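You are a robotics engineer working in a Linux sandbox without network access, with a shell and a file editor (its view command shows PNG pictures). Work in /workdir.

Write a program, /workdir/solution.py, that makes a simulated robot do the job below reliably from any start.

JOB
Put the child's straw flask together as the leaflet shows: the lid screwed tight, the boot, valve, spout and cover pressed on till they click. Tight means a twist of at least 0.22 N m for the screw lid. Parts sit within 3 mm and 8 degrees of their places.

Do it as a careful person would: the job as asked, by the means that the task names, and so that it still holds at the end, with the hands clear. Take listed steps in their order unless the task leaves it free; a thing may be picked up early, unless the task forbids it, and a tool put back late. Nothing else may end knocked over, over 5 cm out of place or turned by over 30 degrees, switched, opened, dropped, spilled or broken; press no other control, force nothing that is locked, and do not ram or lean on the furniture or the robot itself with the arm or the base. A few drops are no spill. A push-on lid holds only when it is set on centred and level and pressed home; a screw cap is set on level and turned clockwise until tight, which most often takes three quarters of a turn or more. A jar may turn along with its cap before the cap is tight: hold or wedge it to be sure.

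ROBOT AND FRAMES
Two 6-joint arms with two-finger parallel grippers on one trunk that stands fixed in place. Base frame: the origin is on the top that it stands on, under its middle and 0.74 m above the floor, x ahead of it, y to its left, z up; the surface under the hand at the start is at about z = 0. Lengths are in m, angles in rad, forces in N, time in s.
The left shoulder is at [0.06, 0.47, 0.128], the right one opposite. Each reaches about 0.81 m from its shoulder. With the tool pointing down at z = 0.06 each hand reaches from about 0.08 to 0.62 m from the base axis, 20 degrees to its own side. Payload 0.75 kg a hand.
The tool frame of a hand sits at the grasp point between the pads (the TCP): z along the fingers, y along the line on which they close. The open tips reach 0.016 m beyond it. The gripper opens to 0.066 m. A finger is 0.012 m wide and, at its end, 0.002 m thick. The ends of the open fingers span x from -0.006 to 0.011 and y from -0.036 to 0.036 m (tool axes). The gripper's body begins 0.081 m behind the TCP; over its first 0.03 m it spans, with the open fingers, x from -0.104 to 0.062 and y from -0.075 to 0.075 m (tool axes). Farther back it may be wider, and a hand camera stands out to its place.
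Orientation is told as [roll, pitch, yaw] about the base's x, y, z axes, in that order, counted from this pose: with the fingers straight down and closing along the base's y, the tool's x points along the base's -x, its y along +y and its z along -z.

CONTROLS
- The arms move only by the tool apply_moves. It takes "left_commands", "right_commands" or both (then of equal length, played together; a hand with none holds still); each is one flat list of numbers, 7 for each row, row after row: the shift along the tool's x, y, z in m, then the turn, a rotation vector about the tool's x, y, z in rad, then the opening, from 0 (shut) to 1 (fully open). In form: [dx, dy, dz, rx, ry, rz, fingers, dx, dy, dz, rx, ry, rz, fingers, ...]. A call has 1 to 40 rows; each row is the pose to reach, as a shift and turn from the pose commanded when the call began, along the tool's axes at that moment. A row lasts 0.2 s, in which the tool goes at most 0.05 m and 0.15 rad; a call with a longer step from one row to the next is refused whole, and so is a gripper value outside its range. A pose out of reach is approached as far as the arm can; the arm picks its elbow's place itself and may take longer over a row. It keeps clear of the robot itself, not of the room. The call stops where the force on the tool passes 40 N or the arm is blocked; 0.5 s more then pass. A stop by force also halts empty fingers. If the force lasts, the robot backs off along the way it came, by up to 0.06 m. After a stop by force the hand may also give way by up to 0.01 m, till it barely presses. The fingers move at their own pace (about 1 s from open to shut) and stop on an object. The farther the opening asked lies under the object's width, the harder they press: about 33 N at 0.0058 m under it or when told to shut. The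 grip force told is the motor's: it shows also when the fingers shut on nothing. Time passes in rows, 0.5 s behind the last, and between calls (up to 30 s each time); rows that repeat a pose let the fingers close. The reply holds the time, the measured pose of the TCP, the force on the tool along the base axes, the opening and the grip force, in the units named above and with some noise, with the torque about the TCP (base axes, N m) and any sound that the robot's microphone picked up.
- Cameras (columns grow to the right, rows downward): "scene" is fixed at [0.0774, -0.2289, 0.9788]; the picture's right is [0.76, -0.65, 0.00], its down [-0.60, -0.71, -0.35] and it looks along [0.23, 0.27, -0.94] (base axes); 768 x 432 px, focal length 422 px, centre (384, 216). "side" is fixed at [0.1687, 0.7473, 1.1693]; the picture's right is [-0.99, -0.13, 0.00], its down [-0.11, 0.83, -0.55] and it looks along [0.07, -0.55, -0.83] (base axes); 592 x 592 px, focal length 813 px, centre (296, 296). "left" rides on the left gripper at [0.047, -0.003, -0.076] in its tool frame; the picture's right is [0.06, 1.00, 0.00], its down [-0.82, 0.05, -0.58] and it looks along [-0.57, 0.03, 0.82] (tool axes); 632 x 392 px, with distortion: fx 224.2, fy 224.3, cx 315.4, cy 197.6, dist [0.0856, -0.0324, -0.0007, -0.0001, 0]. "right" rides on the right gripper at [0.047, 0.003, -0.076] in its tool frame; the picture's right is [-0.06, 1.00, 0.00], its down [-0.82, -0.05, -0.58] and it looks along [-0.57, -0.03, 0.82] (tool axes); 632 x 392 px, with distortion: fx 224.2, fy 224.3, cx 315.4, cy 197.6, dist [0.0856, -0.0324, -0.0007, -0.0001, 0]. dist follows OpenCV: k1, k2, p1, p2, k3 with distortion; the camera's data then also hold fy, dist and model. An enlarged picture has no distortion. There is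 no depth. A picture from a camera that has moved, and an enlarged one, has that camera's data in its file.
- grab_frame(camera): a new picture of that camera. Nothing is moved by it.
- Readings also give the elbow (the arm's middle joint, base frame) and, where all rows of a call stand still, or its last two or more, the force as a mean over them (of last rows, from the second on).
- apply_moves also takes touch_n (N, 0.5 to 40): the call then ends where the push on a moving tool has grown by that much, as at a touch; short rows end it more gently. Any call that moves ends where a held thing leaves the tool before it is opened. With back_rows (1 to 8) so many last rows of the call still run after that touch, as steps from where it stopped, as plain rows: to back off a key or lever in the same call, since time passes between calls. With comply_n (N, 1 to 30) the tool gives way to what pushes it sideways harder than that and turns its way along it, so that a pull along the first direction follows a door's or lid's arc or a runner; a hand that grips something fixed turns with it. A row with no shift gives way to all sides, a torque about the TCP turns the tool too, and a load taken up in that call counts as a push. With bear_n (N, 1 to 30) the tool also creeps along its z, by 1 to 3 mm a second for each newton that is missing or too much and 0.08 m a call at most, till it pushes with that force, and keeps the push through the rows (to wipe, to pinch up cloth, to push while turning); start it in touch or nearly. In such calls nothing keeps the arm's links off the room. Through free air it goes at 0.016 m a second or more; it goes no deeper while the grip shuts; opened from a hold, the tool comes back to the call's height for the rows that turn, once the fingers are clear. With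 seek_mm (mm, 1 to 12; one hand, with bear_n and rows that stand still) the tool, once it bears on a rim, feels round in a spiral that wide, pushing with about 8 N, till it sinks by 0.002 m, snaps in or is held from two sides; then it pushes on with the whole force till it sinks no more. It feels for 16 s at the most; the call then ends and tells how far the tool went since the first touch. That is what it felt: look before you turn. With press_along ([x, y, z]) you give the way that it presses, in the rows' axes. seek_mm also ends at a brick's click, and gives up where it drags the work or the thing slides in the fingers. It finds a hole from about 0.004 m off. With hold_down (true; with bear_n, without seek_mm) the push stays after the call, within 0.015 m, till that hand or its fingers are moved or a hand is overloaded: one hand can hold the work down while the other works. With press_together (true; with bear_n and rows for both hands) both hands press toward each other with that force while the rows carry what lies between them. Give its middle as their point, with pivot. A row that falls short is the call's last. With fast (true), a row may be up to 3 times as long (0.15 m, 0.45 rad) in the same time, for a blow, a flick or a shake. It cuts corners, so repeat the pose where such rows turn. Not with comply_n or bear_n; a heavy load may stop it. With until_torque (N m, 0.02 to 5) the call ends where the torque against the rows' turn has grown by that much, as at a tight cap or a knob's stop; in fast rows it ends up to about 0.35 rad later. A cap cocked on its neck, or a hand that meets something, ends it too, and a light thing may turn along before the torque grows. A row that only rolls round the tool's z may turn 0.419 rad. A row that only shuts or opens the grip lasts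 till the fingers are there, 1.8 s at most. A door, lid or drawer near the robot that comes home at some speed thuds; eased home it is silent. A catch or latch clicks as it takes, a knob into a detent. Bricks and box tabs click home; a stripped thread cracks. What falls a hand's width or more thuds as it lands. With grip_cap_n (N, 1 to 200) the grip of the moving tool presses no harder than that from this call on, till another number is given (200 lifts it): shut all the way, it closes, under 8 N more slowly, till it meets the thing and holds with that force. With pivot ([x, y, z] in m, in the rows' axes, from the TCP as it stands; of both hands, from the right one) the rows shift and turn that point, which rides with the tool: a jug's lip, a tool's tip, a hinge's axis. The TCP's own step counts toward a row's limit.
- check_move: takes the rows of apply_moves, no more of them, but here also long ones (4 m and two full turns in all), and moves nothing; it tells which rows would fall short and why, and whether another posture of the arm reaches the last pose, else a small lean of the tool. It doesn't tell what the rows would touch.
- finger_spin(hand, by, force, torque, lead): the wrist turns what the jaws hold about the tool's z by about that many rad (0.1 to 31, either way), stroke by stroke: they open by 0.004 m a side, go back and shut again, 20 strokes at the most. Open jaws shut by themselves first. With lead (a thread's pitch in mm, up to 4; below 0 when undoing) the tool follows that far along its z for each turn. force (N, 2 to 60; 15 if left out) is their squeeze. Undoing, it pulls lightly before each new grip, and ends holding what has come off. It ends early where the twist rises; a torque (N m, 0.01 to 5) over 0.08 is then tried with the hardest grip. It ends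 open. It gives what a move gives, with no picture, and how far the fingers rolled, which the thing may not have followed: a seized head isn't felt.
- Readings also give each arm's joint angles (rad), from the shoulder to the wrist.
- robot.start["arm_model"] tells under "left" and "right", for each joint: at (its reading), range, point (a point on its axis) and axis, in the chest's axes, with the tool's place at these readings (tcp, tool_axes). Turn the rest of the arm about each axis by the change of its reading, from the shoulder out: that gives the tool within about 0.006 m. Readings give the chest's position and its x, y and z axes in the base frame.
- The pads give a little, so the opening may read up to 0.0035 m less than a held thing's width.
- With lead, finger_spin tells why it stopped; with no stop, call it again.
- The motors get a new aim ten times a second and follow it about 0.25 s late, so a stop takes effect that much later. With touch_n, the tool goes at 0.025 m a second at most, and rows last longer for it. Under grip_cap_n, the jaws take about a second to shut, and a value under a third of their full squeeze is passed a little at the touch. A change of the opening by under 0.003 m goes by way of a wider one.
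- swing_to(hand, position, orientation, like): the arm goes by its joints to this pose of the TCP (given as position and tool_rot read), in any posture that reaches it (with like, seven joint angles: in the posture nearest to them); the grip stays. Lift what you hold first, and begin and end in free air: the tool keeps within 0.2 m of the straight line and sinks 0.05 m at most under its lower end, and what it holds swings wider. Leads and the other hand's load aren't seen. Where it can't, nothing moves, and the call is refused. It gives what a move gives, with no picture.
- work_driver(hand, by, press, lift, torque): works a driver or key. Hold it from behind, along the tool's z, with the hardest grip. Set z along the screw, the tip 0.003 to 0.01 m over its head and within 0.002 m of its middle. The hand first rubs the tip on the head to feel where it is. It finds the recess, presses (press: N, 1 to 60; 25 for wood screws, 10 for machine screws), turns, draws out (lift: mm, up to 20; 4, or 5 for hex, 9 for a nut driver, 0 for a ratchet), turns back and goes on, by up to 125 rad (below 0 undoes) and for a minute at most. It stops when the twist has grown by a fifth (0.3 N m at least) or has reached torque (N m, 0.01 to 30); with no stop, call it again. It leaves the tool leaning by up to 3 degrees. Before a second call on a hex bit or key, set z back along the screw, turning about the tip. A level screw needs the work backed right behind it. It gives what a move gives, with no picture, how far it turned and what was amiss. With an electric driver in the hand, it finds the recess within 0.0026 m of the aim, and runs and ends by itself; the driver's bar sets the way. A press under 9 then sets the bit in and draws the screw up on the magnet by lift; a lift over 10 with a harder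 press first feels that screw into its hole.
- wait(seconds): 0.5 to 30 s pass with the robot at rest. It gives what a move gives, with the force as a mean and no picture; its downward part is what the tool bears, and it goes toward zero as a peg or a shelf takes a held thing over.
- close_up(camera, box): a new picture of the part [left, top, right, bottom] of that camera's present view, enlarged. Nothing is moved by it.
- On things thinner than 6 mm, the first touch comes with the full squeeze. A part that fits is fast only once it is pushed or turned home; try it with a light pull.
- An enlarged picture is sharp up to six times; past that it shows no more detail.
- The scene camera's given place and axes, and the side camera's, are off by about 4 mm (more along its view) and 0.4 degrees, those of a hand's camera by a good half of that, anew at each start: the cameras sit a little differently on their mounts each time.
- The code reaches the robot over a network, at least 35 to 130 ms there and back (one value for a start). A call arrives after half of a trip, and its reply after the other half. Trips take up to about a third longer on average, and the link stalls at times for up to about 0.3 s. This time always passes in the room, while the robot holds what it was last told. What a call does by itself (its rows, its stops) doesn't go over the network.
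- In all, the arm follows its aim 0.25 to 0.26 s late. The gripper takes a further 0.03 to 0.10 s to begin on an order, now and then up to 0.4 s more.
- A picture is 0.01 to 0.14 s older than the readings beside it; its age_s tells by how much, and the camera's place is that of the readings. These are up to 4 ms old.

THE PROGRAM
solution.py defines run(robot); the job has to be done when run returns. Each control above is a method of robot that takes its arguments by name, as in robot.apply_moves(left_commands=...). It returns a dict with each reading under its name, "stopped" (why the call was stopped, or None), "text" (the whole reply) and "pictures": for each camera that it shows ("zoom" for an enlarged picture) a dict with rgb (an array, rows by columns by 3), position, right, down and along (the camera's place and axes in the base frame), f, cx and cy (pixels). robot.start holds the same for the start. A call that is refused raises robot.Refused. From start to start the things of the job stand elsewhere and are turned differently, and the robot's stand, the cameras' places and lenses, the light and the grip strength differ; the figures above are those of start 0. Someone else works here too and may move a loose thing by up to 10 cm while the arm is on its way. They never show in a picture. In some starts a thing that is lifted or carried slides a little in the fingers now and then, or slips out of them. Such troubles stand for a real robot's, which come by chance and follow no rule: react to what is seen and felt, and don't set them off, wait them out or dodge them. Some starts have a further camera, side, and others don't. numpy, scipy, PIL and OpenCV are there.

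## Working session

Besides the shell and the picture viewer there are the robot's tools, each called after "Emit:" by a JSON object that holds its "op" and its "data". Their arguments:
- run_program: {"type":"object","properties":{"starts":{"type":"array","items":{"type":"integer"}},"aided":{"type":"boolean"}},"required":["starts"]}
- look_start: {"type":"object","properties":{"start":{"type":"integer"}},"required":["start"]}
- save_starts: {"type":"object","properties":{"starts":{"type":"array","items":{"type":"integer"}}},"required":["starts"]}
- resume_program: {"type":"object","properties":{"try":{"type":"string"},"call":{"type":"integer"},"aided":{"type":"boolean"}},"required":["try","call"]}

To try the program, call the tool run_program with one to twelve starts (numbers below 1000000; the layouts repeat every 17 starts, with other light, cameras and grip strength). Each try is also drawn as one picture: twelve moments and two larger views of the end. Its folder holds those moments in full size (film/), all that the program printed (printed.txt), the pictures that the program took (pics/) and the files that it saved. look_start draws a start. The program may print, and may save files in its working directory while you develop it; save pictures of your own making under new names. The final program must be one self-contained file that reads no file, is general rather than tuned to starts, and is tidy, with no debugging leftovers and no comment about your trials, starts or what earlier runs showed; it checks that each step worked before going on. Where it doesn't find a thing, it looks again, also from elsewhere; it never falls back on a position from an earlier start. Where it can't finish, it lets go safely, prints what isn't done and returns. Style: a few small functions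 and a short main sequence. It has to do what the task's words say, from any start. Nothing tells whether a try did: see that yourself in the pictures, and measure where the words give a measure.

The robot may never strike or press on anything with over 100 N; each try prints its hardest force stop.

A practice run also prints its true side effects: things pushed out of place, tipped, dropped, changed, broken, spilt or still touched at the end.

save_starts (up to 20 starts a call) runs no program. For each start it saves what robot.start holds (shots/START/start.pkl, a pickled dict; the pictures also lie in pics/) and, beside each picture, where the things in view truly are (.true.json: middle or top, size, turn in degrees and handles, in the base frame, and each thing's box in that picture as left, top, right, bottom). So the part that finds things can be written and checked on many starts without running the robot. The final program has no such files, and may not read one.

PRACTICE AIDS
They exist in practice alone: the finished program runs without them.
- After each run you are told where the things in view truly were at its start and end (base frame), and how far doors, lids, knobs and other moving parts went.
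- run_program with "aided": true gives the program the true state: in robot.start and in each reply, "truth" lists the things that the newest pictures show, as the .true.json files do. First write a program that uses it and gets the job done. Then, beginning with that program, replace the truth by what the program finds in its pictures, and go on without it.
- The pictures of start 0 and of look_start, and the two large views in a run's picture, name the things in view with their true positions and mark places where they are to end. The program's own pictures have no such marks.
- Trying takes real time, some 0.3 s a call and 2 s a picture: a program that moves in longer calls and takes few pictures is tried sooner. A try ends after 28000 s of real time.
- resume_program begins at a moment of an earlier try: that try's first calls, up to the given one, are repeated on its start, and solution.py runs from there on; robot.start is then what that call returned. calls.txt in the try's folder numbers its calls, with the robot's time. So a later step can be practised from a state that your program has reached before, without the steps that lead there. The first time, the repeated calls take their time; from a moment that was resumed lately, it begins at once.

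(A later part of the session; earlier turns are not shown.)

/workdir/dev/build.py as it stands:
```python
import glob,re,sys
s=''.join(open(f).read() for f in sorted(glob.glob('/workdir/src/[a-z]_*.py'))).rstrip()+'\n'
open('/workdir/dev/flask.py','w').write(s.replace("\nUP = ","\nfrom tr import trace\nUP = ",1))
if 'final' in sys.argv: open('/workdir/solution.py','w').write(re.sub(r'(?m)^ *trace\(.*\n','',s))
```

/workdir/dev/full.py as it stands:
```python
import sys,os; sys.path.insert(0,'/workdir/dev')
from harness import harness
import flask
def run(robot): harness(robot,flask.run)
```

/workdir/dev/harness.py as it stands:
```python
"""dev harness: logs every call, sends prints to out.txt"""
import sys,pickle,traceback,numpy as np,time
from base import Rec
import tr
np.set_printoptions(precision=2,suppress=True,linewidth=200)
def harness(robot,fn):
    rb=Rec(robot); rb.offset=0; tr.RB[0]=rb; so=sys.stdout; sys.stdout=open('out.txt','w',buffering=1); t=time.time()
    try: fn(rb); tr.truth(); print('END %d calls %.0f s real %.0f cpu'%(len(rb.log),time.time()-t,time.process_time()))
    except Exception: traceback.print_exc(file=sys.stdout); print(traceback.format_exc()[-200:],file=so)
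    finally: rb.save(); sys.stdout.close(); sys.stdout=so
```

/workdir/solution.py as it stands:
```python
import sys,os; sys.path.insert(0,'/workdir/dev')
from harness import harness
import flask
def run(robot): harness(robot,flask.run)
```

```bash
cd /workdir && cat src/d_arm.py src/e_hand.py src/f_room.py
```

```text
# ---------------------------------------------------------------- one arm

SHOULDER = dict(left=np.array([.06, .47, .128]), right=np.array([.06, -.47, .128]))
SIGNS = dict(left=np.array([-1, 1, 1, -1, 1, -1]), right=np.ones(6))
UPPER_ARM, FOREARM, HAND = np.array([.06, 0, .3]), .3, .1997
CAMERA = np.array([.047, 0, -.076])
FULL_OPENING = .066
STIFFNESS = np.array([43, 265, 227, 10, 37, 10.4])         # of the joints, in N m per rad
LINK_DOUBT = np.array([[5, 3, 1.5, 6, 7, 12], [1, 1, 1, 11, 5, 10], [1, 1, 1, 3, 4, 8], [1, 1, 1, 11, 27, 35],
                       [1, 1, .5, 4, 10, 20], [.5, 1, 1, 9, 8, 40], [.7, .7, .7, 5, 5, 8]]).ravel() / 1000


def links(side, q, errors=None):
    """The frames of the arm's base and six links at joint angles q, each shifted and turned by its error."""
    p, R, frames = SHOULDER[side], LEVEL, []
    chain = zip((LEVEL, rz(q[0]), ry(q[1]), ry(q[2]), rz(q[3]), ry(q[4]), rz(q[5])),
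                (0 * UP, 0 * UP, UPPER_ARM, FOREARM * UP, 0 * UP, 0 * UP, HAND * UP))
    for i, (joint, link) in enumerate(chain):
        R = R @ joint
        p = p + R @ link
        if errors is not None:
            p, R = p + R @ errors[6 * i:6 * i + 3], R @ turn(errors[6 * i + 3:6 * i + 6])
        frames.append((p, R))
    return frames


def joints_for(side, p, R):
    """The joint angles that put the tool at (p, R), or None where it is out of reach."""
    w = p - HAND * R[:, 2] - SHOULDER[side]
    upper, slant = np.linalg.norm(UPPER_ARM), np.arctan2(UPPER_ARM[0], UPPER_ARM[2])
    c = (w @ w - upper ** 2 - FOREARM ** 2) / (2 * upper * FOREARM)
    if abs(c) > .995:
        return None
    waist, bend = np.arctan2(w[1], w[0]), np.arccos(c)
    lift = np.arctan2(np.hypot(w[0], w[1]), w[2]) - np.arctan2(FOREARM * np.sin(bend), upper + FOREARM * np.cos(bend))
    M = (rz(waist) @ ry(lift + bend)).T @ R
    way = np.copysign(1, M[0, 2])
    return np.array([waist, lift - slant, bend + slant, np.arctan2(way * M[1, 2], way * M[0, 2]),
                     way * np.arccos(np.clip(M[2, 2], -1, 1)), np.arctan2(way * M[2, 1], -way * M[2, 0])])


def bearing(side, p):
    return np.arctan2(p[1] - SHOULDER[side][1], p[0] - SHOULDER[side][0])


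def pointing(side, p, pitch=0., heading=0.):
    """The tool's axes at p: fingers down, leant away from the shoulder by pitch, then turned by heading."""
    return rz(bearing(side, p) + heading) @ ry(np.pi - pitch)


class Arm:
    """Moves one arm by its true pose: the read pose corrected by what its camera has taught it."""

    def __init__(self, robot, side):
        self.robot, self.side = robot, side
        self.errors, self.mount = np.zeros(len(LINK_DOUBT)), np.zeros(3)
        self.grip, self.heard = 1., ''
        self.sense(robot.start)
        self.aim = self.q + self.slack(self.q)[0]

    def sense(self, reply):
        side = self.side
        self.read = (np.array(reply[side + '_position']),
                     Rotation.from_euler('xyz', reply[side + '_tool_rot']).as_matrix() @ ry(np.pi))
        self.q = joints_for(side, *self.read)
        if self.q is None:
            self.q = np.delete(reply[side + '_joint angles'], 2) * SIGNS[side]
        self.opening, self.force = reply[side + '_opening'], np.array(reply[side + '_force'])
        self.torque, self.stopped = np.array(reply[side + '_wrist_torque']), reply.get('stopped')
        self.heard += str(reply.get('heard', ''))
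        return reply

    def pose(self, q=None):
        return links(self.side, self.q if q is None else q, self.errors)[-1]

    def solve(self, p, R):
        """The joint readings at which the tool truly is at (p, R)."""
        want_p, want_R = p, R
        for _ in range(4):
            q = joints_for(self.side, want_p, want_R)
            if q is None:
                raise Trouble('a place is out of reach')
            got_p, got_R = self.pose(q)
            want_p, want_R = want_p + p - got_p, R @ got_R.T @ want_R
        return q

    def slack(self, q):
        """How far each joint's aim lies from it at rest, and how far either way friction holds it."""
        band = .003 + .04 * np.linalg.norm((links(self.side, q)[3][0] - SHOULDER[self.side])[:2])
        return np.array([0, -band - .002, -.005, 0, -.002, 0]), np.array([.004, band, .009, .004, .005, .004]) * .7

    def send(self, aims, grip=None, **options):
        """Command these joint aims, one per row."""
        self.grip = self.grip if grip is None else grip
        for first in range(0, len(aims), 40):
            p0, R0 = links(self.side, self.aim)[-1]
            rows = []
            for self.aim in aims[first:first + 40]:
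                p, R = links(self.side, self.aim)[-1]
                rows += [*((p - p0) @ R0), *angle(R0.T @ R), self.grip]
            self.sense(self.robot.apply_moves(**{self.side + '_commands': [float(x) for x in rows]}, **options))
            if self.stopped or 'bear_n' in options:
                self.aim = self.q + self.slack(self.q)[0]
                return

    def follow(self, path, grip=None):
        """Take the joints through path in free air, leading each by its friction."""
        last, aims = self.q, []
        lag, band = self.slack(last)
        lead = np.clip(self.aim - last - lag, -2.5 * band, 2.5 * band)
        self.aim = last + lag + lead
        for q in path:
            lag, band = self.slack(q)
            lead, last = np.clip(lead + 4 * (q - last), np.minimum(-band, lead), np.maximum(band, lead)), q
            aims.append(q + lag + lead)
        self.send(aims, grip)
        if self.stopped:
            raise Trouble(f'the {self.side} arm was stopped: {self.stopped}')

    def line(self, p, R, step=.025):
        """Joint waypoints on the straight way to (p, R)."""
        p0, R0 = self.pose()
        v = angle(R @ R0.T)
        n = int(max(np.linalg.norm(p - p0) / step, np.linalg.norm(v) / .1)) + 1
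        return [self.solve(p0 + (p - p0) * t, turn(v * t) @ R0) for t in np.arange(1, n + 1) / n]

    def glide(self, p, R, step=.025, grip=None):
        self.follow(self.line(p, R, step), grip)

    def miss(self, p, R, point):
        """How far a point that rides with the tool is from where the pose (p, R) would put it."""
        now_p, now_R = self.pose()
        return p + R @ point - now_p - now_R @ point

    def settle(self, p, R, point=0 * UP, within=.0005, height=.0015, tries=8):
        """Creep to (p, R) until the point is within so much of its place, sideways and in height."""
        for _ in range(tries):
            miss = self.miss(p, R, point)
            trace('miss', miss)
            if np.hypot(*miss[:2]) < within and abs(miss[2]) < height and np.linalg.norm(angle(R @ self.pose()[1].T)) < .012:
                return True
            self.glide(p, R, .01)
        return False

    def strain(self, point, force):
        """How far the joints must aim beyond their place to push with this force at this point."""
        frames = links(self.side, self.q)
        return np.array([R[:, k] @ np.cross(point - p, force) for (p, _), (_, R), k
                         in zip(frames, frames[1:], (2, 1, 1, 2, 1, 2))]) / STIFFNESS

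    def press(self, point, newtons):
        """Push straight down at this point for a moment."""
        rest, strain = self.q + self.slack(self.q)[0], self.strain(point, -UP * newtons)
        self.send([rest + strain * share for share in (.3, .55, .75, .9, 1, 1, 1, 1, .6, .2)])

    def fingers(self, opening, **options):
        """Open or shut the fingers to this width and wait for them."""
        self.send([self.aim] * 2, float(np.clip(opening / FULL_OPENING, 0, 1)), **options)


# ---------------------------------------------------------------- an arm with its camera

def zoom_on(robot, camera, pic, points, margin):
    """An enlarged picture of these points, which pic tells where to find; None if they are out of view."""
    size, uv = np.array(pic['rgb'].shape[1::-1]), project(pic, points)
    low, high = np.clip(uv.min(0) - margin, 0, size), np.clip(uv.max(0) + margin, 0, size)
    if (high - low).min() < 8:
        return None
    half = np.maximum((high - low) / 2, size / 12)
    middle = np.clip((low + high) / 2, half, size - half)
    return robot.close_up(camera=camera, box=[int(x) for x in np.r_[middle - half, middle + half]])['pictures']['zoom']


class Camera:
    """A fixed camera."""

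    def __init__(self, robot, name):
        self.robot, self.name, self.lens = robot, name, robot.start['pictures'][name]

    def picture(self, points=None, margin=0):
        pic = None if points is None else zoom_on(self.robot, self.name, self.lens, points, margin)
        return pic or self.robot.grab_frame(camera=self.name)['pictures'][self.name]


class Hand(Arm):
    """An arm that learns its link errors, with a Kalman filter, from the parts that it looks at."""

    def __init__(self, robot, side):
        super().__init__(robot, side)
        pic, (p, R) = robot.start['pictures'][side], self.read
        self.lens, self.eye, self.eye_axes = pic, (pic['position'] - p) @ R, R.T @ self.axes(pic)
        self.doubt = np.diag(np.r_[LINK_DOUBT, np.zeros(5)] ** 2)
        self.part = self.held = self.view = None

    @staticmethod
    def axes(pic):
        return np.column_stack([pic['right'], pic['down'], pic['along']])

    def placed(self, pic, pose=None):
        """The picture with the camera's true place in it."""
        p, R = pose or self.pose()
        right, down, along = (R @ self.eye_axes).T
        keep = {k: pic[k] for k in ('rgb', 'f', 'fy', 'cx', 'cy', 'dist') if k in pic}
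        return dict(keep, position=p + R @ (self.eye + self.mount), right=right, down=down, along=along)

    def picture(self, points=None, margin=0):
        """A new picture, enlarged on the points if there are any."""
        pic = None if points is None else zoom_on(self.robot, self.side, self.placed(self.lens), points, margin)
        pic = pic or self.robot.grab_frame(camera=self.side)['pictures'][self.side]
        R = self.axes(pic) @ self.eye_axes.T
        q = joints_for(self.side, pic['position'] - R @ self.eye, turn(angle(R)))
        self.q = self.q if q is None else q
        return self.placed(pic)

    def seat_camera(self):
        """Find how the camera sits on the hand from where it sees the open fingers."""
        shift, found = fingers_seen(self.picture(), *self.pose(), self.opening)
        if found > .7:
            self.mount = self.mount - shift @ self.pose()[1]
        return found > .7

    def watch(self, part):
        """Begin to follow a part."""
        self.part = part
        sideways, height = part.doubt, .001 if part.name in ('stack', 'straw') else .0005
        lean = .003 if part.upright() and part.name != 'straw' else .03
        self.doubt[-5:], self.doubt[:, -5:] = 0, 0
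        self.doubt += np.diag(np.r_[LINK_DOUBT * .05, sideways, sideways, height, lean, lean] ** 2)

    def sensitivity(self):
        """How the watched part's seen pose changes with the link errors and its own pose."""
        columns, o, across_axis = [], self.part.o, self.part.R[:, :2]
        for p, R in links(self.side, self.q, self.errors):
            columns += [np.r_[-axis, 0, 0] for axis in R.T]
            columns += [np.r_[-np.cross(axis, o - p), -axis @ across_axis] for axis in R.T]
        return np.column_stack(columns + list(np.eye(5)))

    def look(self, others=()):
        """Look at the watched part, which others may hide, and learn from it. True if it was seen."""
        part, H = self.part, self.sensitivity()
        expected = H @ self.doubt @ H.T
        top = np.column_stack([LEVEL, np.cross(part.R[:, :2].T, part.R[:, 2] * part.shape.height * .7).T])
        at_top, lean = top @ expected @ top.T, .004 + np.sqrt(expected[3:, 3:].trace())
        sight = part.at(part.shape.height) - self.placed(self.lens)['position']
        spread = .003 + 2.5 * np.sqrt(np.linalg.eigvalsh(at_top).max())
        depth_spread = 3 / np.sqrt(unit(sight) @ np.linalg.solve(at_top, unit(sight)))
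        pic = self.picture(part.points(), 3 + spread / np.linalg.norm(sight) * self.lens['f'])
        veil = Veil(pic, [*others, self.carried()] if self.held else others, *self.pose(), self.opening)
        found, o, R, information = locate(pic, part.shape, part.o, part.R, spread, depth_spread, lean, veil)
        trace('look', self, part, pic, veil, found, o, R, spread, depth_spread, lean)
        if found < .6:
            return False
        change = np.r_[o - part.o, np.cross(part.R[:, 2], R[:, 2]) @ part.R[:, :2]]
        noise = np.linalg.inv(information + np.eye(5)) + np.diag([.0002, .0002, .0003, .003, .003]) ** 2
        inverse = np.linalg.inv(expected + noise)
        trace('chi', change @ inverse @ change)
        if change @ inverse @ change > 25:
            return False
        gain = self.doubt @ H.T @ inverse
        step, self.doubt = gain @ change, self.doubt - gain @ H @ self.doubt
        self.errors = self.errors + step[:-5]
        part.o, part.R = part.o + step[-5:-2], turn(part.R[:, :2] @ step[-2:]) @ part.R
        part.doubt = max(.004, np.sqrt(self.doubt[-5:-3, -5:-3].trace()))
        self.view = self.placed(pic)
        if part.loop is not None:
            aim_loop(self.view, part)
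        return True

    def carried(self):
        """The held part where it is now; self.held has it in the tool's frame."""
        return self.held.moved(*self.pose())

    def take_hold(self, part):
        p, R = self.pose()
        self.held = part.moved(-p @ R, R.T)

    def measure(self, part, spread, lean, others=()):
        """The part where a new picture shows it, near the pose that it has; None if it is not seen there."""
        pic = self.picture(part.points(), 3 + spread * 6 * self.lens['f'])
        veil = Veil(pic, others, *self.pose(), self.opening)
        found, o, R, _ = locate(pic, part.shape, part.o, part.R, spread, spread, lean, veil)
        trace('hold', self, part, pic, veil, found, o, R, spread, spread, lean)
        return part.placed(o, R) if found > .6 else None

    def check_hold(self):
        """Measure how the held part sits in the fingers. True if it was seen there."""
        seen = self.measure(self.carried(), .012, .04)
        if seen:
            self.take_hold(seen)
        return bool(seen)

    def tool_for(self, o, axis, R):
        """The tool pose, turned as little as can be from R, that puts the held part's foot at o along axis."""
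        R = between(R @ self.held.R[:, 2], axis) @ R
        return o - R @ self.held.o, R

# ---------------------------------------------------------------- keeping clear

FINGER_POINTS = np.vstack([block(xs, ys, (z, z)) for xs, ys, z in (
    ((-2, 8), (0, 2), 16), ((-7, 11), (1, 8), 0), ((-13, 16), (3, 16), -20), ((-20, 22), (4, 35), -40), ((-27, 28), (6, 42), -60))])
BODY_POINTS = np.vstack([block((-32, 32), (-75, 75), (-105, -81)), block((35, 65), (-14, 14), (-90, -66)),
                         block((-111, -45), (-30, 30), (-130, -81)), block((-40, 40), (-40, 40), (-220, -125))])
POLE = (0, 0, .05, 2)                                      # posts are (x, y, radius, top)
BASES = [(.06, y, .105, .03) for y in (.47, -.47)] + [(.06, y, .07, .2) for y in (.47, -.47)]
TALLEST = .27


class Room:
    """What stands on the table. Beyond the ground on which parts were seen there may be anything."""

    def __init__(self):
        self.parts, self.ground = {}, [np.array([(x, y, 0) for x in (-.2, .22) for y in (-.6, .6)])]
        self.fence = None

    def add(self, part):
        self.parts[part.name] = part
        self.ground.append(circle(part.shape.radius + .028, 12) + part.o)
        self.fence = ConvexHull(np.vstack(self.ground)[:, :2]).equations

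    def near(self, part, distance):
        return [other for other in self.parts.values() if other is not part and apart(other.o, part.o) < distance]

    def posts(self, *ignore):
        return np.array([POLE, *BASES, *(post for name, part in self.parts.items() if name not in ignore for post in part.posts())])

    def clearance(self, P, posts):
        """The least distance from the points P to the posts, the table and the unknown ground."""
        x, y, radius, top = posts.T
        gaps = [np.maximum(np.hypot(P[:, :1] - x, P[:, 1:2] - y) - radius, P[:, 2:] - top).min(), 10 * (P[:, 2].min() + .002)]
        if self.fence is not None:
            inside = -(P[:, :2] @ self.fence[:, :2].T + self.fence[:, 2]).max(1)
            gaps.append(np.maximum(inside + .4 * P[:, 2], P[:, 2] - TALLEST).min())
        return min(gaps)


def hand_points(opening, held=None):
    """Points on a hand and on what it holds, in the tool's frame."""
    finger = FINGER_POINTS + [0, opening / 2, 0]
    return np.vstack([finger, finger * [1, -1, 1], BODY_POINTS, *([held.points()] if held else [])])


def reaches(side, p, R):
    """Whether the arm gets to (p, R) with some way to spare and with its elbow over the table."""
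    q = joints_for(side, p, R)
    return (q is not None and abs(q[0]) < 2.6 and q[1] > -.75 and .5 < q[2] < 2.75 and -1.5 < q[4] < 2.1 and abs(q[4]) > .25
            and abs(q[3]) < 1.2 and abs(q[5]) < 2.85 and np.sin(-q[1]) * abs(np.sin(q[0])) < .42)


def sweep(corners):
    """Joint waypoints through these postures."""
    path = []
    for a, b in zip(corners, corners[1:]):
        n = int(max(abs(b - a)[:3].sum() / .07, abs(b - a).sum() / .12)) + 1
        path += [a + (b - a) * t for t in np.arange(1, n + 1) / n]
    return path


def exits(hand, p, R):
    """Ways to leave the pose (p, R): up by some height, then perhaps in toward the shoulder, each with its cost."""
    out, way, ways = (p - SHOULDER[hand.side]) * [1, 1, 0], [], []
    for rise in np.arange(0, .3, .02):
        if rise and not reaches(hand.side, p + UP * rise, R):
            break
        way = way + [hand.solve(p + UP * rise, R)]
        ways.append((rise, way))
        for radius in (.42, .34, .26):
            inward = p + UP * rise - unit(out) * (np.linalg.norm(out) - radius)
            if np.linalg.norm(out) > radius + .03 and reaches(hand.side, inward, R):
                ways.append((rise + .15 * np.linalg.norm(out) - .15 * radius, way + [hand.solve(inward, R)]))
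    return ways


def travel(room, hand, p, R):
    """Go up, across and down to (p, R), on the lowest way that keeps clear of everything."""
    opening = hand.opening if hand.held else max(hand.opening, hand.grip * FULL_OPENING)
    points, posts, gaps = hand_points(opening, hand.held), room.posts(), {}

    def gap(q):
        if q.tobytes() not in gaps:
            at, axes = hand.pose(q)
            P = points @ axes.T + at
            gaps[q.tobytes()] = min(room.clearance(P, posts), P[:, 2].min() + .005)
        return gaps[q.tobytes()]

    ends = exits(hand, *hand.pose()), exits(hand, p, R)
    for need in (.025, .015, .007):
        rises, falls = ([(cost, way) for cost, way in ways if all(
            gap(q) > min(need, gap(way[0]) - .003) for q in sweep(way[-2:])) and gap(way[-1]) > need] for ways in ends)
        for _, rise, fall in sorted(((a + b, rise, fall) for a, rise in rises for b, fall in falls), key=lambda w: w[0])[:400]:
            across = sweep([rise[-1], fall[-1]])
            if all(gap(q) > need for q in across[len(across) // 2::-4] + across):
                trace('travel', hand, need, len(rise), len(fall))
                return hand.follow(sweep([hand.q] + rise[1:] + fall[::-1]))
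    raise Trouble(f'the {hand.side} hand has no clear way')
```

```bash
cd /workdir && cat src/g_find.py src/h_plan.py
```

```text
# ---------------------------------------------------------------- finding things

def on_level(pic, through, z):
    """Where the camera's ray through a point comes down to the height z."""
    eye = pic['position']
    return eye + (through - eye) * (z - eye[2]) / min(through[2] - eye[2], -1e-6)


def resting(part, fallen):
    """The ways in which a part can rest on the table: as it belongs and, if it may have fallen, on its side."""
    rests = [part.placed(UP * STRAW_FOOT * (part.name == 'straw'), LEVEL)]
    if fallen and part.shape.height > part.shape.radius:
        rests += [part.placed(UP * part.shape.radius, rz(a) @ ry(np.pi / 2)) for a in np.arange(0, 2 * np.pi, .26)]
    return rests


def shifted(pic, rest, through):
    """The resting part, moved over the table until the picture shows its middle in line with a point."""
    middle = rest.at(rest.shape.height / 2)
    return rest.moved(on_level(pic, through, middle[2]) - middle, LEVEL)


def spots(pic, rests):
    """The likeliest poses of a part in a wide picture, the best first."""
    (rows, columns), shape, matches = pic['rgb'].shape[:2], rests[0].shape, []
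    for u in np.linspace(32, columns - 32, columns // 64 + 1):
        for v in np.linspace(32, rows - 32, rows // 64 + 1):
            ray = pic['along'] + ((u - pic['cx']) * pic['right'] + (v - pic['cy']) * pic['down']) / pic['f']
            parts = [shifted(pic, rest, pic['position'] + ray) for rest in rests]
            if not (-.35 < parts[0].o[0] < .8 and abs(parts[0].o[1]) < .75):
                continue
            uv = project(pic, np.vstack([part.points() for part in parts]))
            tile = cropped(pic, 1, np.maximum(uv.min(0) - 40, 0).astype(int), np.maximum(uv.max(0) + 40, 1).astype(int))
            for part in parts if layer(tile, shape.tints[0]).max() > .5 else ():
                for pixels in (34, 8):
                    found = search(tile, shape, part.o, part.R, pixels * ((part.o - pic['position']) @ pic['along']) / pic['f'])
                    for _, o in found:
                        part = shifted(pic, part, o + part.R[:, 2] * shape.height / 2)
                matches += [(score, part) for score, _ in found if score > .3]
    kept = []
    for _, part in sorted(matches, key=lambda match: -match[0]):
        if all(apart(part.o, other.o) > .025 or part.R[:, 2] @ other.R[:, 2] < .5 for other in kept):
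            kept.append(part)
    return kept


def on_paper(pic, part):
    """From 0 to 1: how much the ground about a part looks like the leaflet and not like the table."""
    def coolness(P):
        rgb = sample(pic, 'soft', P)
        rgb = rgb[(rgb.max(1) > 100) & (rgb.min(1) > .55 * rgb.max(1))]
        return np.median(rgb[:, 2] / rgb[:, 0]) if len(rgb) else np.nan

    around = np.vstack([circle(part.shape.radius + gap, 48) for gap in (.008, .016, .024)]) + part.o * [1, 1, 0]
    return ramp(np.nan_to_num(coolness(around) - coolness(block((50, 350), (-350, 350), (0, 0)))), .035, .08)


def recognise(camera, pic, rests):
    """The part as enlarged pictures of its likeliest spots show it, or None."""
    best = .72, None
    for part in spots(pic, rests)[:4]:
        distance = np.linalg.norm(part.o - pic['position'])
        zoom = camera.picture(part.points(), .025 / distance * pic['f'])
        in_holder = part.name == 'straw' and part.upright()
        veil = Veil(zoom, [Part('holder', part.o * [1, 1, 0], shape=HOLDER)] if in_holder else ())
        lean = .03 if in_holder or isinstance(camera, Hand) else .005
        found, o, R, _ = locate(zoom, part.shape, part.o, part.R, .02, .06 * distance, lean if part.upright() else .1, veil)
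        seen = part.placed(o, R)
        score = found - .2 * on_paper(pic, part) - .2 * ramp(abs(o[2] - part.o[2]) / distance, .05, .15)
        trace('spot', camera, part, zoom, veil, found, o, R, score)
        if score > best[0]:
            axes = part.R if part.upright() else between(part.R[:, 2], unit(R[:, 2] * [1, 1, 0])) @ part.R
            best = score, shifted(zoom, part.placed(part.o, axes), seen.at(seen.shape.height / 2))
            if seen.loop is not None:
                aim_loop(zoom, seen)
                best[1].R = between(seen.R[:, 2], UP) @ seen.R
        if score > .85:
            break
    return best[1]


# ---------------------------------------------------------------- planning

PAD = np.array([.003, 0, .0105])                           # the point of the tool that goes on a part's axis
Grasp = namedtuple('Grasp', 'hand R')


def opening_for(part):
    return min(FULL_OPENING, part.facts.width + .02)


def grip_point(part, R):
    """Where the tool, with the axes R, must be to grip the part."""
    p = part.at(part.facts.grip) - R @ PAD
    return p + UP * max(0, .002 - (FINGER_POINTS @ R.T + p)[:, 2].min())


def viewpoints(part, R):
    """Two places over a part from which the empty hand, with the axes R, sees it well."""
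    over = np.r_[grip_point(part, R)[:2], part.points()[:, 2].max() + .016]
    return [over + UP * up + unit(R[:, 0] * [1, 1, 0]) * back for back, up in ((.06, .07), (.02, .02))]


def side_views(foot, R):
    """Two places for a held part's foot, about this one, from which the camera sees past it to what is below."""
    back = unit(R[:, 0] * [1, 1, 0]) * (-.018 - .06 * R[2, 0])
    return [foot + back + unit(R[:, 1] * [1, 1, 0]) * y for y in (.075, -.06)]


def merit(room, hand, places, R, points, posts):
    """How well the hand can be at all these places with the axes R; None if it cannot."""
    if not all(reaches(hand.side, p, R) for p in places):
        return None
    gap = min(room.clearance(points @ R.T + p, posts) for p in places)
    q = joints_for(hand.side, places[0], R)
    return min(gap, .018) - .03 * np.arccos(-R[2, 2]) - .0015 * abs(q[5]) - .006 * abs(q[3]) if gap > .003 else None


def ranked(options):
    return [option for _, option in sorted(((m, o) for m, o in options if m is not None), key=lambda pair: -pair[0])]


def grasps(room, hands, part):
    """The ways to grip a part, the best first."""
    points, axis = hand_points(opening_for(part)), part.R[:, 2]
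    posts = np.array([*room.posts(part.name), *part.loop_posts()])
    if part.upright():
        tools = [between(UP, axis) @ rz(a) @ ry(np.pi - pitch) for a in np.arange(0, 6.2, .2) for pitch in (-.3, 0, .15, .3, .45, .6)]
    else:
        tools = [rz(np.arctan2(axis[1], axis[0]) + a) @ ry(np.pi - pitch) for a in (0, np.pi) for pitch in np.arange(-.9, 1, .1)]
    return ranked((merit(room, hand, [grip_point(part, R), *viewpoints(part, R)], R, points, posts), Grasp(hand, R))
                  for hand in hands for R in tools)


def seat_on(stack, name, height):
    """Where the foot of a part is, at this height, on its way down to its place on the stack."""
    return stack.at(height) + (PEG_OFFSET * stack.peg if name == 'valve' else 0)


def suits(held, R, stack):
    """Whether the loop keeps out of the left hand's way, and the fingers out of the peg's, with the tool's axes R."""
    if held.name == 'ring':
        return R @ held.R[:, 0] @ unit((SHOULDER['left'] - stack.o) * [1, 1, 0]) < .2
    return held.name not in ('valve', 'spout') or abs(R[:, 1] @ stack.peg) < .38


def puts(room, hand, held, spot=None):
    """The tool's axes with which a held part can be stood on this spot, or else on the stack; the best first."""
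    stack = room.parts['stack'] if spot is None else None
    points, posts = hand_points(opening_for(held), held), room.posts(held.name, stack and 'stack')
    options = []
    for a in np.arange(0, 6.2, .2):
        R = rz(a) @ between(held.R[:, 2], UP)
        if stack:
            over = stack.at(stack.shape.height + .015)
            feet = [seat_on(stack, held.name, held.facts.release), over, *side_views(over, R)]
        else:
            feet = [spot, spot + UP * .035]
        if not stack or suits(held, R, stack):
            options.append((merit(room, hand, [foot - R @ held.o for foot in feet], R, points, posts), R))
    return ranked(options)


def first_route(room, options, part, spots=(None,)):
    """The best of these grasps with which the part can be stood on one of these spots, and that spot."""
    hopeless = set()
    for hand, R in options:
        held = part.moved(-grip_point(part, R) @ R, R.T)
        kind = hand.side, *held.R[:, 2 if part.loop is None else 0].round(1)
        for spot in spots if kind not in hopeless else ():
            if puts(room, hand, held, spot):
                return Grasp(hand, R), spot
        hopeless.add(kind)
    return None


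def steadying(site):
    """The left tool's axes and its places, from far to near, on its way to hold the flask from the side."""
    R = pointing('left', site, 1.5)
    way = unit(R[:, 2] * [1, 1, 0])
    return R, [site * [1, 1, 0] + UP * z - way * back for back, z in ((.13, .13), (.07, .09), (.04, .07), (.008, .07))]


def hinders(site, part):
    """Whether a loose part would be in the way of the work at this site."""
    if part.name in ('valve', 'spout', 'cover', 'holder'):
        R, places = steadying(site)
        P = np.vstack([hand_points(FULL_OPENING) @ R.T + p for p in places])
        if any(np.maximum(np.hypot(P[:, 0] - x, P[:, 1] - y) - radius, P[:, 2] - top).min() < .012 for x, y, radius, top in part.posts()):
            return True
    room_needed = dict(flask=.058, holder=.085).get(part.name, .085)
    return part.name not in ('stack', 'straw') and any(apart(site, post) < room_needed + post[2] for post in part.posts())


def workable(room, site):
    """Whether both arms can work on a flask that stands here."""
    R, places = steadying(site)
    fixed = room.posts(*(name for name in room.parts if name != 'holder'))
    return (all(reaches('left', p, R) and room.clearance(hand_points(FULL_OPENING) @ R.T + p, fixed) > .012 for p in places)
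            and all(reaches('right', p, pointing('right', p)) for z in (.12, .3) for p in circle(.03, 4) + site + UP * z)
            and room.clearance(np.vstack([circle(.11, 16) + UP * .21, circle(.06, 12)]) + site, fixed) > .015
            and not ('holder' in room.parts and hinders(site, room.parts['holder'])))


def choose_site(room, base):
    """Where to build: the workable place for the base that calls for the least moving about."""
    def effort(site):
        crowd = sum(hinders(site, part) for part in room.parts.values() if part is not base)
        return crowd + .8 * (site is not here) + 2 * apart(site, (.24, -.15))

    here = base.o * [1, 1, 0]
    for site in sorted([here, *block((140, 440), (-300, 0), (0, 0))], key=effort):
        if workable(room, site):
            return site
    raise Trouble('there is no room to work')


def free_spots(room, part, site):
    """Places out of the way for a part that the right arm reaches, the nearest and roomiest first."""
    posts, options = room.posts(part.name), []
    for foot in block((0, 440), (-440, 60), (0, 0))[::2]:
        gap = room.clearance(circle(part.shape.radius, 8) + foot + UP * .025, posts)
        if gap > .03 and .2 < apart(foot, SHOULDER['right']) < .5 and not hinders(site, part.placed(foot, LEVEL)):
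            options.append((min(gap, .04) + min(.07, *(apart(foot, post) - post[2] - part.shape.radius for post in posts))
                            - .05 * apart(foot, part.o), foot))
    return [foot for foot in ranked(options) if apart(foot, site) > .13][:12]
```

```bash
cd /workdir && cat src/i_steps.py
```

```text
# ---------------------------------------------------------------- the work

ORDER = ('flask', 'ring', 'seal', 'lid', 'straw', 'valve', 'spout', 'cover')
LOOKOUTS = ((.28, .47, -1.2), (.28, .47, -.2), (.25, .15, 0), (.25, .15, -1.6), (.25, .15, -2.8), (.25, .15, 1.5))
THREAD_PITCH, TIGHT_ENOUGH, TIGHT_AIM = .003, .3, .4       # m per turn; N m as read, friction included


class Job:
    """The two hands, the cameras, what is known of the table, and how far the flask is put together."""

    def __init__(self, robot):
        self.left, self.right = self.hands = [Hand(robot, side) for side in ('left', 'right')]
        self.cameras = [Camera(robot, name) for name in ('scene', 'side') if name in robot.start['pictures']]
        self.room, self.heights, self.site, self.turned = Room(), {}, None, 0.
        self.stack = stacked({}, Part('boot'))
        self.out, self.troubled = list(self.hands), False

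    def build(self, name, height):
        self.heights[name] = height
        self.set_stack(stacked(self.heights, self.stack))

    def set_stack(self, stack):
        self.stack = stack
        self.room.add(stack)

    def note(self, part):
        """Enter where a part now stands."""
        if part.name == 'stack':
            return self.set_stack(part)
        self.room.add(part)
        if part.name == 'straw' and part.upright():
            self.room.add(Part('holder', part.o * [1, 1, 0], shape=HOLDER))

    def use(self, hand):
        """Make way for this hand."""
        for other in self.out:
            if other is not hand:
                park(self.room, other)
        self.out = [hand] if hand else []


def lookout(hand, x, y, azimuth):
    """A high pose from which a hand looks this way; the place and way are the left hand's, mirrored for the right."""
    mirror = 1 if hand.side == 'left' else -1
    return np.array([x, y * mirror, .32]), rz(azimuth * mirror) @ ry(np.pi)


def park(room, hand):
    travel(room, hand, *lookout(hand, *LOOKOUTS[0]))


def get_ready(job):
    for hand in job.hands:
        hand.glide(*lookout(hand, *LOOKOUTS[0]), grip=1.)
        hand.seat_camera()
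    job.out = []


def cameras(job):
    """Cameras to look with: the fixed ones, then the hands' from one place after another."""
    yield from job.cameras
    for place in LOOKOUTS:
        for hand in job.hands:
            p, R = lookout(hand, *place)
            if not hand.held and reaches(hand.side, p, R):
                job.use(hand)
                travel(job.room, hand, p, R)
                for part in sorted(job.room.parts.values(), key=lambda part: apart(part.o, p - R[:, 0] * .2))[:3]:
                    if part.name != 'holder':
                        hand.watch(part)
                        hand.look()
                yield hand
                if place == LOOKOUTS[2]:
                    yield job.cameras[0]


def survey(job):
    """Find the stack and all loose parts afresh."""
    job.use(None)
    held = [hand.held.name for hand in job.hands if hand.held]
    wanted = [part for part in [job.stack, *(Part(name) for name in ORDER if name not in job.heights)] if part.name not in held]
    known = {part.name: job.room.parts.pop(part.name, None) for part in wanted}
    for camera in cameras(job):
        pic = camera.picture()
        for part in list(wanted):
            seen = recognise(camera, pic, resting(part, job.troubled))
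            if seen:
                seen.doubt = .012 if camera in job.hands else .006
                job.note(seen)
                wanted.remove(part)
                trace('found', seen)
        if not wanted:
            return
        for part in wanted:
            if known[part.name]:
                job.room.parts.setdefault(part.name, known[part.name])
    raise Trouble('cannot find: ' + ', '.join(part.name for part in wanted))


def close_on(job, hand, part, R, pad=PAD):
    """Look at a part from two places, come down around it and shut the fingers."""
    room, others = job.room, job.room.near(part, .15)
    job.use(hand)
    hand.grip = opening_for(part) / FULL_OPENING
    hand.watch(part)
    before = copy(part)
    travel(room, hand, viewpoints(part, R)[0], R)
    seen = hand.look(others)
    hand.glide(viewpoints(part, R)[1 if seen else 0] + R[:, 1] * .03 * (not seen), R)
    if not hand.look(others) and not (seen and hand.look(others)):
        raise Trouble(f'the {part.name} is not where it was')
    for other in others:
        if other.doubt == before.doubt > part.doubt and apart(part.o, before.o) < .02:
            other.o = other.o + (part.o - before.o) * [1, 1, 0]
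    R = between(before.R[:, 2], part.R[:, 2]) @ R
    p = grip_point(part, R) + R @ (PAD - pad)
    hand.settle(np.r_[p[:2], part.points()[:, 2].max() + .023], R, PAD, .001, .003)
    hand.glide(p + UP * .001, R, .01)
    hand.settle(p, R, PAD, .0012, .0015, 3)
    hand.fingers(0)
    trace('shut', hand, part)
    if not -.005 < hand.opening - part.facts.width < .003:
        raise Trouble(f'the fingers missed the {part.name}')


def pick(job, part, grasp):
    close_on(job, grasp.hand, part, grasp.R)
    grasp.hand.take_hold(job.room.parts.pop(part.name))
    return grasp.hand


def still_holds(hand):
    """Measure the held part again, and make sure that it is there."""
    if not hand.check_hold() and abs(hand.opening - hand.held.facts.width) > .005:
        raise Trouble(f'the {hand.held.name} has left the fingers')


def let_go(hand):
    part, hand.held = hand.carried(), None
    hand.fingers(opening_for(part))
    return part


def put_down(job, hand, spot):
    """Stand the held part on the table."""
    R = puts(job.room, hand, hand.held, spot)[0]
    travel(job.room, hand, *hand.tool_for(spot + UP * .035, UP, R))
    still_holds(hand)
    p, R = hand.tool_for(spot, UP, R)
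    hand.glide(p + UP * .003, R, .01)
    hand.settle(p, R, hand.held.o, .003, .0015, 2)
    part = let_go(hand)
    part.o, part.R, part.doubt = part.o * [1, 1, 0], between(part.R[:, 2], UP) @ part.R, .005
    job.note(part)


def move(job, part, spots):
    """Carry a part to one of these spots. False if neither hand can."""
    route = first_route(job.room, grasps(job.room, job.hands, part), part, spots)
    if route:
        put_down(job, pick(job, part, route[0]), route[1])
    return bool(route)


def move_aside(job, part):
    """Carry a part to a free spot, or else one of its neighbours."""
    for other in [part, *sorted(job.room.near(part, .12), key=lambda other: apart(other.o, part.o))]:
        if other.name not in ('holder', 'straw', 'stack') and move(job, other, free_spots(job.room, other, job.site)):
            return
    raise Trouble(f'no hand gets at the {part.name}')


def clear_site(job):
    """Have the stack stand where both arms can work on it, with nothing in their way."""
    for _ in range(8):
        if job.site is None or apart(job.site, job.stack.o) > .02:
            job.site = choose_site(job.room, job.stack)
        crowd = [part for part in job.room.parts.values() if hinders(job.site, part) and part.name != 'holder']
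        trace('site', job.site, [part.name for part in crowd])
        if apart(job.site, job.stack.o) < .02 and not (crowd and job.turned < 1):
            return
        if crowd or not move(job, job.stack, [job.site]):
            move_aside(job, crowd[0] if crowd else job.stack)
    raise Trouble('the place for the work does not come clear')


def fetch(job, name):
    """Get a part into a hand that can put it on the stack; by way of a free spot if need be."""
    for hand in job.hands:
        if hand.held:
            return hand
    for _ in range(4):
        part = job.room.parts[name]
        route = first_route(job.room, grasps(job.room, job.hands, part), part)
        if route:
            return pick(job, part, route[0])
        move_aside(job, part)
    raise Trouble(f'no hand can bring the {name}')


def find_peg(job, hand):
    """How well the hand's last view shows the lid's peg in each direction."""
    veil = Veil(hand.view, [job.stack, *([hand.carried()] if hand.held else [])], *hand.pose(), hand.opening)
    return peg_scores(hand.view, job.stack, circle(PEG_OFFSET, 180) + UP * FACTS['valve'].seat, veil)


def study(job, hand, poses, with_peg=False):
    """Look at the stack from these poses until it has been seen twice."""
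    stack, scores = job.stack, []
    hand.watch(stack)
    for i, pose in enumerate(poses):
        travel(job.room, hand, *pose()) if i == 0 else hand.glide(*pose())
        if hand.held and i == 0:
            still_holds(hand)
        if hand.look(job.room.near(stack, .15)):
            scores.append(find_peg(job, hand) if with_peg else 0)
        if len(scores) == 2:
            break
    else:
        raise Trouble('the flask is not where it was')
    if with_peg:
        scores = np.convolve(np.tile(np.nan_to_num(scores, nan=.4).mean(0), 3), [.25, .5, .25], 'same')[180:360]
        trace('peg', scores.argmax() * 2, scores.max().round(2), np.roll(scores, -scores.argmax())[12:-12].max().round(2))
        stack.peg = stack.R @ circle(1, 180)[scores.argmax()]


def line_up(job, hand):
    """Bring the held part just over its place on the stack; gives the tool's axes."""
    stack, name = job.stack, hand.held.name
    for _ in range(2):
        options = puts(job.room, hand, hand.held)
        if not options:
            raise Trouble(f'the {name} cannot be put on as it is held')
        R = options[0]
        study(job, hand, [lambda i=i, up=up: hand.tool_for(side_views(stack.at(stack.shape.height + up), R)[i], UP, R)
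                          for up in (.015, .04) for i in (0, 1)], name == 'valve')
        if suits(hand.held, R, stack):
            break
    hand.glide(*hand.tool_for(seat_on(stack, name, stack.shape.height + .012), stack.R[:, 2], R), .015)
    still_holds(hand)
    if hand.held.shape.radius < .015:
        hand.look()
    hand.settle(*hand.tool_for(seat_on(stack, name, hand.held.facts.entry + .004), stack.R[:, 2], R), hand.held.o, .0006, .002)
    return R


def lower(job, hand, R):
    """Let the held part down into its place and press it home if it clicks. False if it hangs up on the way."""
    stack, name, facts = job.stack, hand.held.name, hand.held.facts
    hand.heard = ''
    for height in sorted({max(facts.entry - .007, facts.release), facts.release}, reverse=True):
        p, R = hand.tool_for(seat_on(stack, name, height), stack.R[:, 2], R)
        hand.glide(p, R, .004 if facts.entry - height < .03 else .008)
        if hand.miss(p, R, hand.held.o)[2] < -.002 and 'snap' not in hand.heard:
            hand.glide(p, R, .004)
        trace('lower', hand, height, hand.miss(p, R, hand.held.o))
        if hand.miss(p, R, hand.held.o)[2] < -.0042 and 'snap' not in hand.heard:
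            return False
    for newtons in (8, 14, 20) if facts.clicks else ():
        if 'snap' not in hand.heard:
            hand.press(hand.carried().o, newtons)
            trace('lower', hand, newtons, hand.miss(p, R, hand.held.o))
    return True


def push_home(job, hand, part):
    """Press on top of a part with the fingertips until it clicks."""
    top = part.at(part.shape.height)
    R = between(hand.pose()[1][:, 2], -UP) @ hand.pose()[1]
    R = R if reaches(hand.side, top + UP * .04, R) else hand.pose()[1]
    tip = np.array([.003, 0, .016])
    hand.glide(np.r_[hand.pose()[0][:2], top[2] + .03], hand.pose()[1], .01)
    hand.fingers(.036 if part.name == 'flask' else 0)
    hand.settle(top + UP * .003 - R @ tip, R, tip, .001, .002)
    hand.glide(top - R @ tip, R, .002)
    for newtons in (15, 24, 32):
        if 'snap' not in hand.heard:
            hand.press(top, newtons)
            trace('lower', hand, newtons, hand.miss(top - R @ tip, R, tip))


def sits(job, hand, part):
    """Whether the hand, drawn back, sees the part in this pose on the stack."""
    R = hand.pose()[1]
    travel(job.room, hand, viewpoints(part, R)[0], R)
    seen = hand.measure(part, .006, .04, [job.stack])
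    if not seen:
        return False
    height = .7 * part.shape.height if part.name != 'straw' else part.shape.height
    eye = hand.placed(hand.lens)['position']
    ways = np.column_stack([part.R[:, 2], unit(eye - seen.at(height))])
    along = np.linalg.lstsq(ways, seen.at(height) - part.at(height), rcond=None)[0]
    aside = np.linalg.norm(seen.at(height) - part.at(height) - ways @ along)
    trace('sits', part.name, along * 1e3, round(aside * 1e3, 1), np.degrees(np.arccos(min(1, seen.R[:, 2] @ part.R[:, 2]))).round(1))
    return abs(along[0]) < .004 and aside < .004 and seen.R[:, 2] @ part.R[:, 2] > np.cos(.11)


def mount(job, name):
    """Put one part in its place on the stack."""
    clear_site(job)
    hand, facts = fetch(job, name), FACTS[name]
    job.use(hand)
    for _ in range(3):
        R = line_up(job, hand)
        if lower(job, hand, R):
            break
        hand.glide(*hand.tool_for(seat_on(job.stack, name, job.stack.shape.height + .02), UP, R), .01)
    else:
        raise Trouble(f'the {name} hangs up')
    part = let_go(hand)
    part = part.placed(seat_on(job.stack, name, facts.release if name == 'lid' else facts.seat), between(part.R[:, 2], job.stack.R[:, 2]) @ part.R)
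    job.room.parts[name] = part
    if facts.clicks and 'snap' not in hand.heard:
        push_home(job, hand, part)
    done = 'snap' in hand.heard if facts.clicks else sits(job, hand, part)
    if not done:
        raise Trouble(f'the {name} is not home')
    job.room.parts.pop(name)
    if name == 'ring':
        job.stack.R = part.R
    job.build(name, facts.seat)


def stroke(job, by, step, **options):
    """Turn the lid clockwise with a light push, following its thread."""
    hand = job.right
    (p, R), start = hand.pose(), hand.q
    rest = start + hand.slack(start)[0] + hand.strain(p, -UP * 9)
    way = hand.solve(p - UP * THREAD_PITCH * by / (2 * np.pi), R) - start + [0, 0, 0, 0, 0, by]
    n = int(by / step) + 1
    hand.send([rest + way * k / n for k in range(1, n + 1)], **options)
    job.turned += hand.q[5] - start[5]
    job.stack.o = (hand.pose()[0] + hand.pose()[1] @ LID_PAD) * [1, 1, 0]
    trace('stroke', hand, job.turned)
    return hand.stopped


def lid_pose(job, heading):
    """The right tool's pose for a grip on the lid."""
    height = FACTS['lid'].grip + max(TIGHT_LID, FACTS['lid'].seat - THREAD_PITCH * job.turned / (2 * np.pi))
    R = pointing('right', job.stack.o, 0, heading)
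    return job.stack.at(height) - R @ LID_PAD, R


def regrip(job, heading):
    hand, (p, R) = job.right, lid_pose(job, heading)
    hand.send([hand.q + hand.slack(hand.q)[0]] * 2)
    hand.fingers(FULL_OPENING)
    hand.follow(sweep([hand.q, hand.solve(p + UP * .003, hand.pose()[1]), hand.solve(p + UP * .003, R)]))
    hand.settle(p, R, LID_PAD, .001, .002, 4)
    hand.fingers(0)
    if abs(hand.opening - FACTS['lid'].width) > .004:
        raise Trouble('the fingers missed the lid')


def steady_flask(job):
    """Grip the flask from the side with the left hand."""
    hand, stack = job.left, job.stack.placed(job.stack.o, job.stack.R)
    hand.grip = 1.
    hand.watch(stack)
    job.out = list(job.hands)
    R, places = steadying(stack.o)
    travel(job.room, hand, places[0], R)
    seen = hand.look()
    hand.glide(steadying(stack.o)[1][1], R)
    if not hand.look() and not seen:
        raise Trouble('the left hand does not see the flask')
    hand.settle(steadying(stack.o)[1][2], R, PAD, .0015, .003, 4)
    hand.look()
    hand.settle(steadying(stack.o)[1][3], R, PAD, .0012, .003, 3)
    hand.fingers(0)
    if abs(hand.opening - FACTS['flask'].width) > .004:
        raise Trouble('the left fingers missed the flask')


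def tighten(job):
    """Turn on in small steps until the wrist reads the full twist; gives the highest reading."""
    hand, highest = job.right, 0
    for _ in range(10):
        hand.send([hand.aim + [0, 0, 0, 0, 0, .012 * min(k, 3)] for k in range(1, 8)])
        highest = max(highest, abs(hand.torque[2]))
        trace('stroke', hand, job.turned)
        if highest > TIGHT_AIM:
            break
    return highest


def withdraw(job):
    """Open both hands and take them away from the flask."""
    for hand in job.right, job.left:
        if not hand.held and hand in job.out:
            hand.send([hand.q + hand.slack(hand.q)[0]] * 2)
            hand.fingers(max(hand.grip * FULL_OPENING, hand.opening + .02))
            p, R = hand.pose()
            if R[2, 2] > -.2:
                hand.follow(hand.line(p - R[:, 2] * .09 + UP * .015, R, .015))
            elif p[2] < .2:
                hand.glide(p + UP * .04, R, .015)


LID_PAD = PAD * [.3, 1, 1]


def screw_lid(job):
    """Run the lid down with the right hand, then twist it tight while the left holds the flask."""
    clear_site(job)
    stack = job.stack
    lid = stack.placed(stack.o, stack.R)
    lid.facts = FACTS['lid']._replace(grip=(lid_pose(job, 0)[0])[2] - PAD[2])
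    facing = bearing('left', stack.o) + np.pi - bearing('right', stack.o)
    heading = lambda: 2.8 if job.turned < 8 else facing + .9
    job.room.parts['stack'] = lid
    close_on(job, job.right, lid, lid_pose(job, heading())[1], LID_PAD)
    job.set_stack(stack.placed(lid.o, lid.R))
    while job.turned < 8:
        if stroke(job, min(5.65, 11.4 - job.turned), .143):
            raise Trouble('the lid does not turn')
        regrip(job, heading())
    job.build('lid', TIGHT_LID + .0005)
    steady_flask(job)
    for _ in range(9):
        if stroke(job, 1.8, .046, until_torque=.15) and tighten(job) > TIGHT_ENOUGH:
            break
        regrip(job, facing + .9)
    else:
        raise Trouble('the lid does not come tight')
    withdraw(job)
    job.build('lid', TIGHT_LID)


def find_lid_peg(job):
    """Look at the screwed lid from two sides, and find its peg."""
    stack, R = job.stack, pointing('right', job.stack.o)
    job.use(job.right)
    study(job, job.right, [lambda y=y, k=k: (viewpoints(stack, R)[k] + R[:, 1] * y, R) for k in (0, 1) for y in (.04, -.04)], True)


def attempt(job, step, *args):
    """Do a step; where it goes wrong, draw back, look at the table afresh and try again."""
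    trace('step', job, step.__name__, args)
    for tries in range(7):
        try:
            if tries:
                withdraw(job)
                survey(job)
            return step(job, *args)
        except (Trouble, job.left.robot.Refused) as trouble:
            print(f'{trouble}')
            trace('trouble', job)
            job.troubled = True
            for hand in job.hands:
                if hand.held and (hand.opening < hand.held.facts.width - .005 or 'left the tool' in str(hand.stopped)):
                    hand.held = None
    raise Trouble('too many tries')


def run(robot):
    job = Job(robot)
    attempt(job, get_ready)
    attempt(job, survey)
    for name in ORDER:
        attempt(job, mount, name)
        if name == 'lid':
            attempt(job, screw_lid)
            attempt(job, find_lid_peg)
    job.use(None)
```

```bash
cd /workdir && python3 dev/build.py && cp dev/full.py solution.py && cat dev/base.py | head -60
```

```text
import numpy as np, pickle, time
from scipy.spatial.transform import Rotation as Rot
R0=np.diag([-1.,1,-1])
def rpy2R(r): return Rot.from_euler('xyz',r).as_matrix()@R0
def R2rpy(R): return Rot.from_matrix(R@R0).as_euler('xyz')
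class Rec:
    """Logs every call and reply."""
    def __init__(s,robot):
        s.r=robot; s.log=[('start',{},s.slim(robot.start))]; s.last=robot.start; s.start=robot.start; s.Refused=robot.Refused
    def slim(s,r):
        d=dict(r); d['pictures']={c:{k:v for k,v in p.items() if k!='rgb'} for c,p in r.get('pictures',{}).items()}; return d
    def __getattr__(s,n):
        def f(**k):
            r=getattr(s.r,n)(**k); s.log.append((n,k,s.slim(r)))
            if 'left_position' in r: s.last=r
            return r
        return f
    def save(s): pickle.dump(s.log,open('log.pkl','wb'))
def pose(r,h): return np.array(r[h+'_position']),rpy2R(r[h+'_tool_rot'])
def rz(a): c,s=np.cos(a),np.sin(a); return np.array([[c,-s,0],[s,c,0],[0,0,1.]])
def ry(a): c,s=np.cos(a),np.sin(a); return np.array([[c,0,s],[0,1.,0],[-s,0,c]])
SG={'left':np.array([-1,1,1,-1,1,-1.]),'right':np.ones(6)}
SH={'left':np.array([.06,.47,.128]),'right':np.array([.06,-.47,.128])}
L1,A1,L2,L3=np.hypot(.3,.06),np.arctan2(.06,.3),0.3,0.1997
def fk(h,q):
    B=rz(q[0]); el=SH[h]+B@ry(q[1]+A1)[:,2]*L1; F=B@ry(q[1]+q[2]); w=el+F[:,2]*L2
    R=F@rz(q[3])@ry(q[4])@rz(q[5]); return w+R[:,2]*L3,R
def wrap(a): return (a+np.pi)%(2*np.pi)-np.pi
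def ik(h,p,R):
    w=p-R[:,2]*L3-SH[h]; q1=np.arctan2(w[1],w[0]); r=np.hypot(w[0],w[1]); D=np.hypot(r,w[2])
    c=(D*D-L1*L1-L2*L2)/(2*L1*L2)
    if abs(c)>1: return None
    b=np.arccos(c); a=np.arctan2(r,w[2])-np.arctan2(L2*np.sin(b),L1+L2*np.cos(b))
    M=(rz(q1)@ry(a+b)).T@R
    return np.array([q1,a-A1,b+A1,np.arctan2(M[1,2],M[0,2]),np.arccos(np.clip(M[2,2],-1,1)),np.arctan2(M[2,1],-M[2,0])])
def joints(r,h): return np.delete(np.array(r[h+'_joint angles']),2)*SG[h]
def tool(az,pitch=0.,spin=0.): return rz(az)@ry(np.pi-pitch)@rz(spin)
def azim(h,p): return np.arctan2(p[1]-SH[h][1],p[0]-SH[h][0])
class Arm:
    def __init__(s,rb,h): s.rb=rb; s.h=h; s.p,s.R=pose(rb.last,h); s.g=1.
    def swing(s,p,R):
        r=s.rb.swing_to(hand=s.h,position=[float(x) for x in p],orientation=[float(x) for x in R2rpy(R)]); s.p,s.R=np.array(p,float),R; return r
    def rows(s,poses,g=None,**k):
        if g is not None: s.g=g
        out=[]
        for p,R in poses: out+=[*(s.R.T@(p-s.p)),*Rot.from_matrix(s.R.T@R).as_rotvec(),s.g]
        r=s.rb.apply_moves(**{s.h+'_commands':[float(x) for x in out]},**k); s.p,s.R=poses[-1]
        if r['stopped']: print('STOP',r['stopped'])
        return r
    def line(s,p,R=None,step=0.04,hold=0,g=None,**k):
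        R=s.R if R is None else R; p=np.array(p,float); v=Rot.from_matrix(s.R.T@R).as_rotvec()
        n=int(max(1,np.ceil(np.linalg.norm(p-s.p)/step),np.ceil(np.linalg.norm(v)/0.14)))
        return s.rows([(s.p+(p-s.p)*t,s.R@Rot.from_rotvec(v*t).as_matrix()) for t in list(np.arange(1,n+1)/n)+[1]*hold],g,**k)
def proj(pic,P):
    d=np.asarray(P,float)-pic['position']; z=d@pic['along']
    return np.stack([pic['cx']+pic['f']*(d@pic['right'])/z,pic['cy']+pic['f']*(d@pic['down'])/z],-1)
def jac(h,q):
    B=rz(q[0]); el=SH[h]+B@ry(q[1]+A1)[:,2]*L1; F=B@ry(q[1]+q[2]); w=el+F[:,2]*L2; G=F@rz(q[3]); R=G@ry(q[4]); p=w+R[:,2]*L3
    ax=np.array([[0,0,1.],B[:,1],B[:,1],F[:,2],G[:,1],R[:,2]]); o=np.array([SH[h],SH[h],el,w,w,w])
    return np.vstack([np.cross(ax,p-o).T,ax.T])
```

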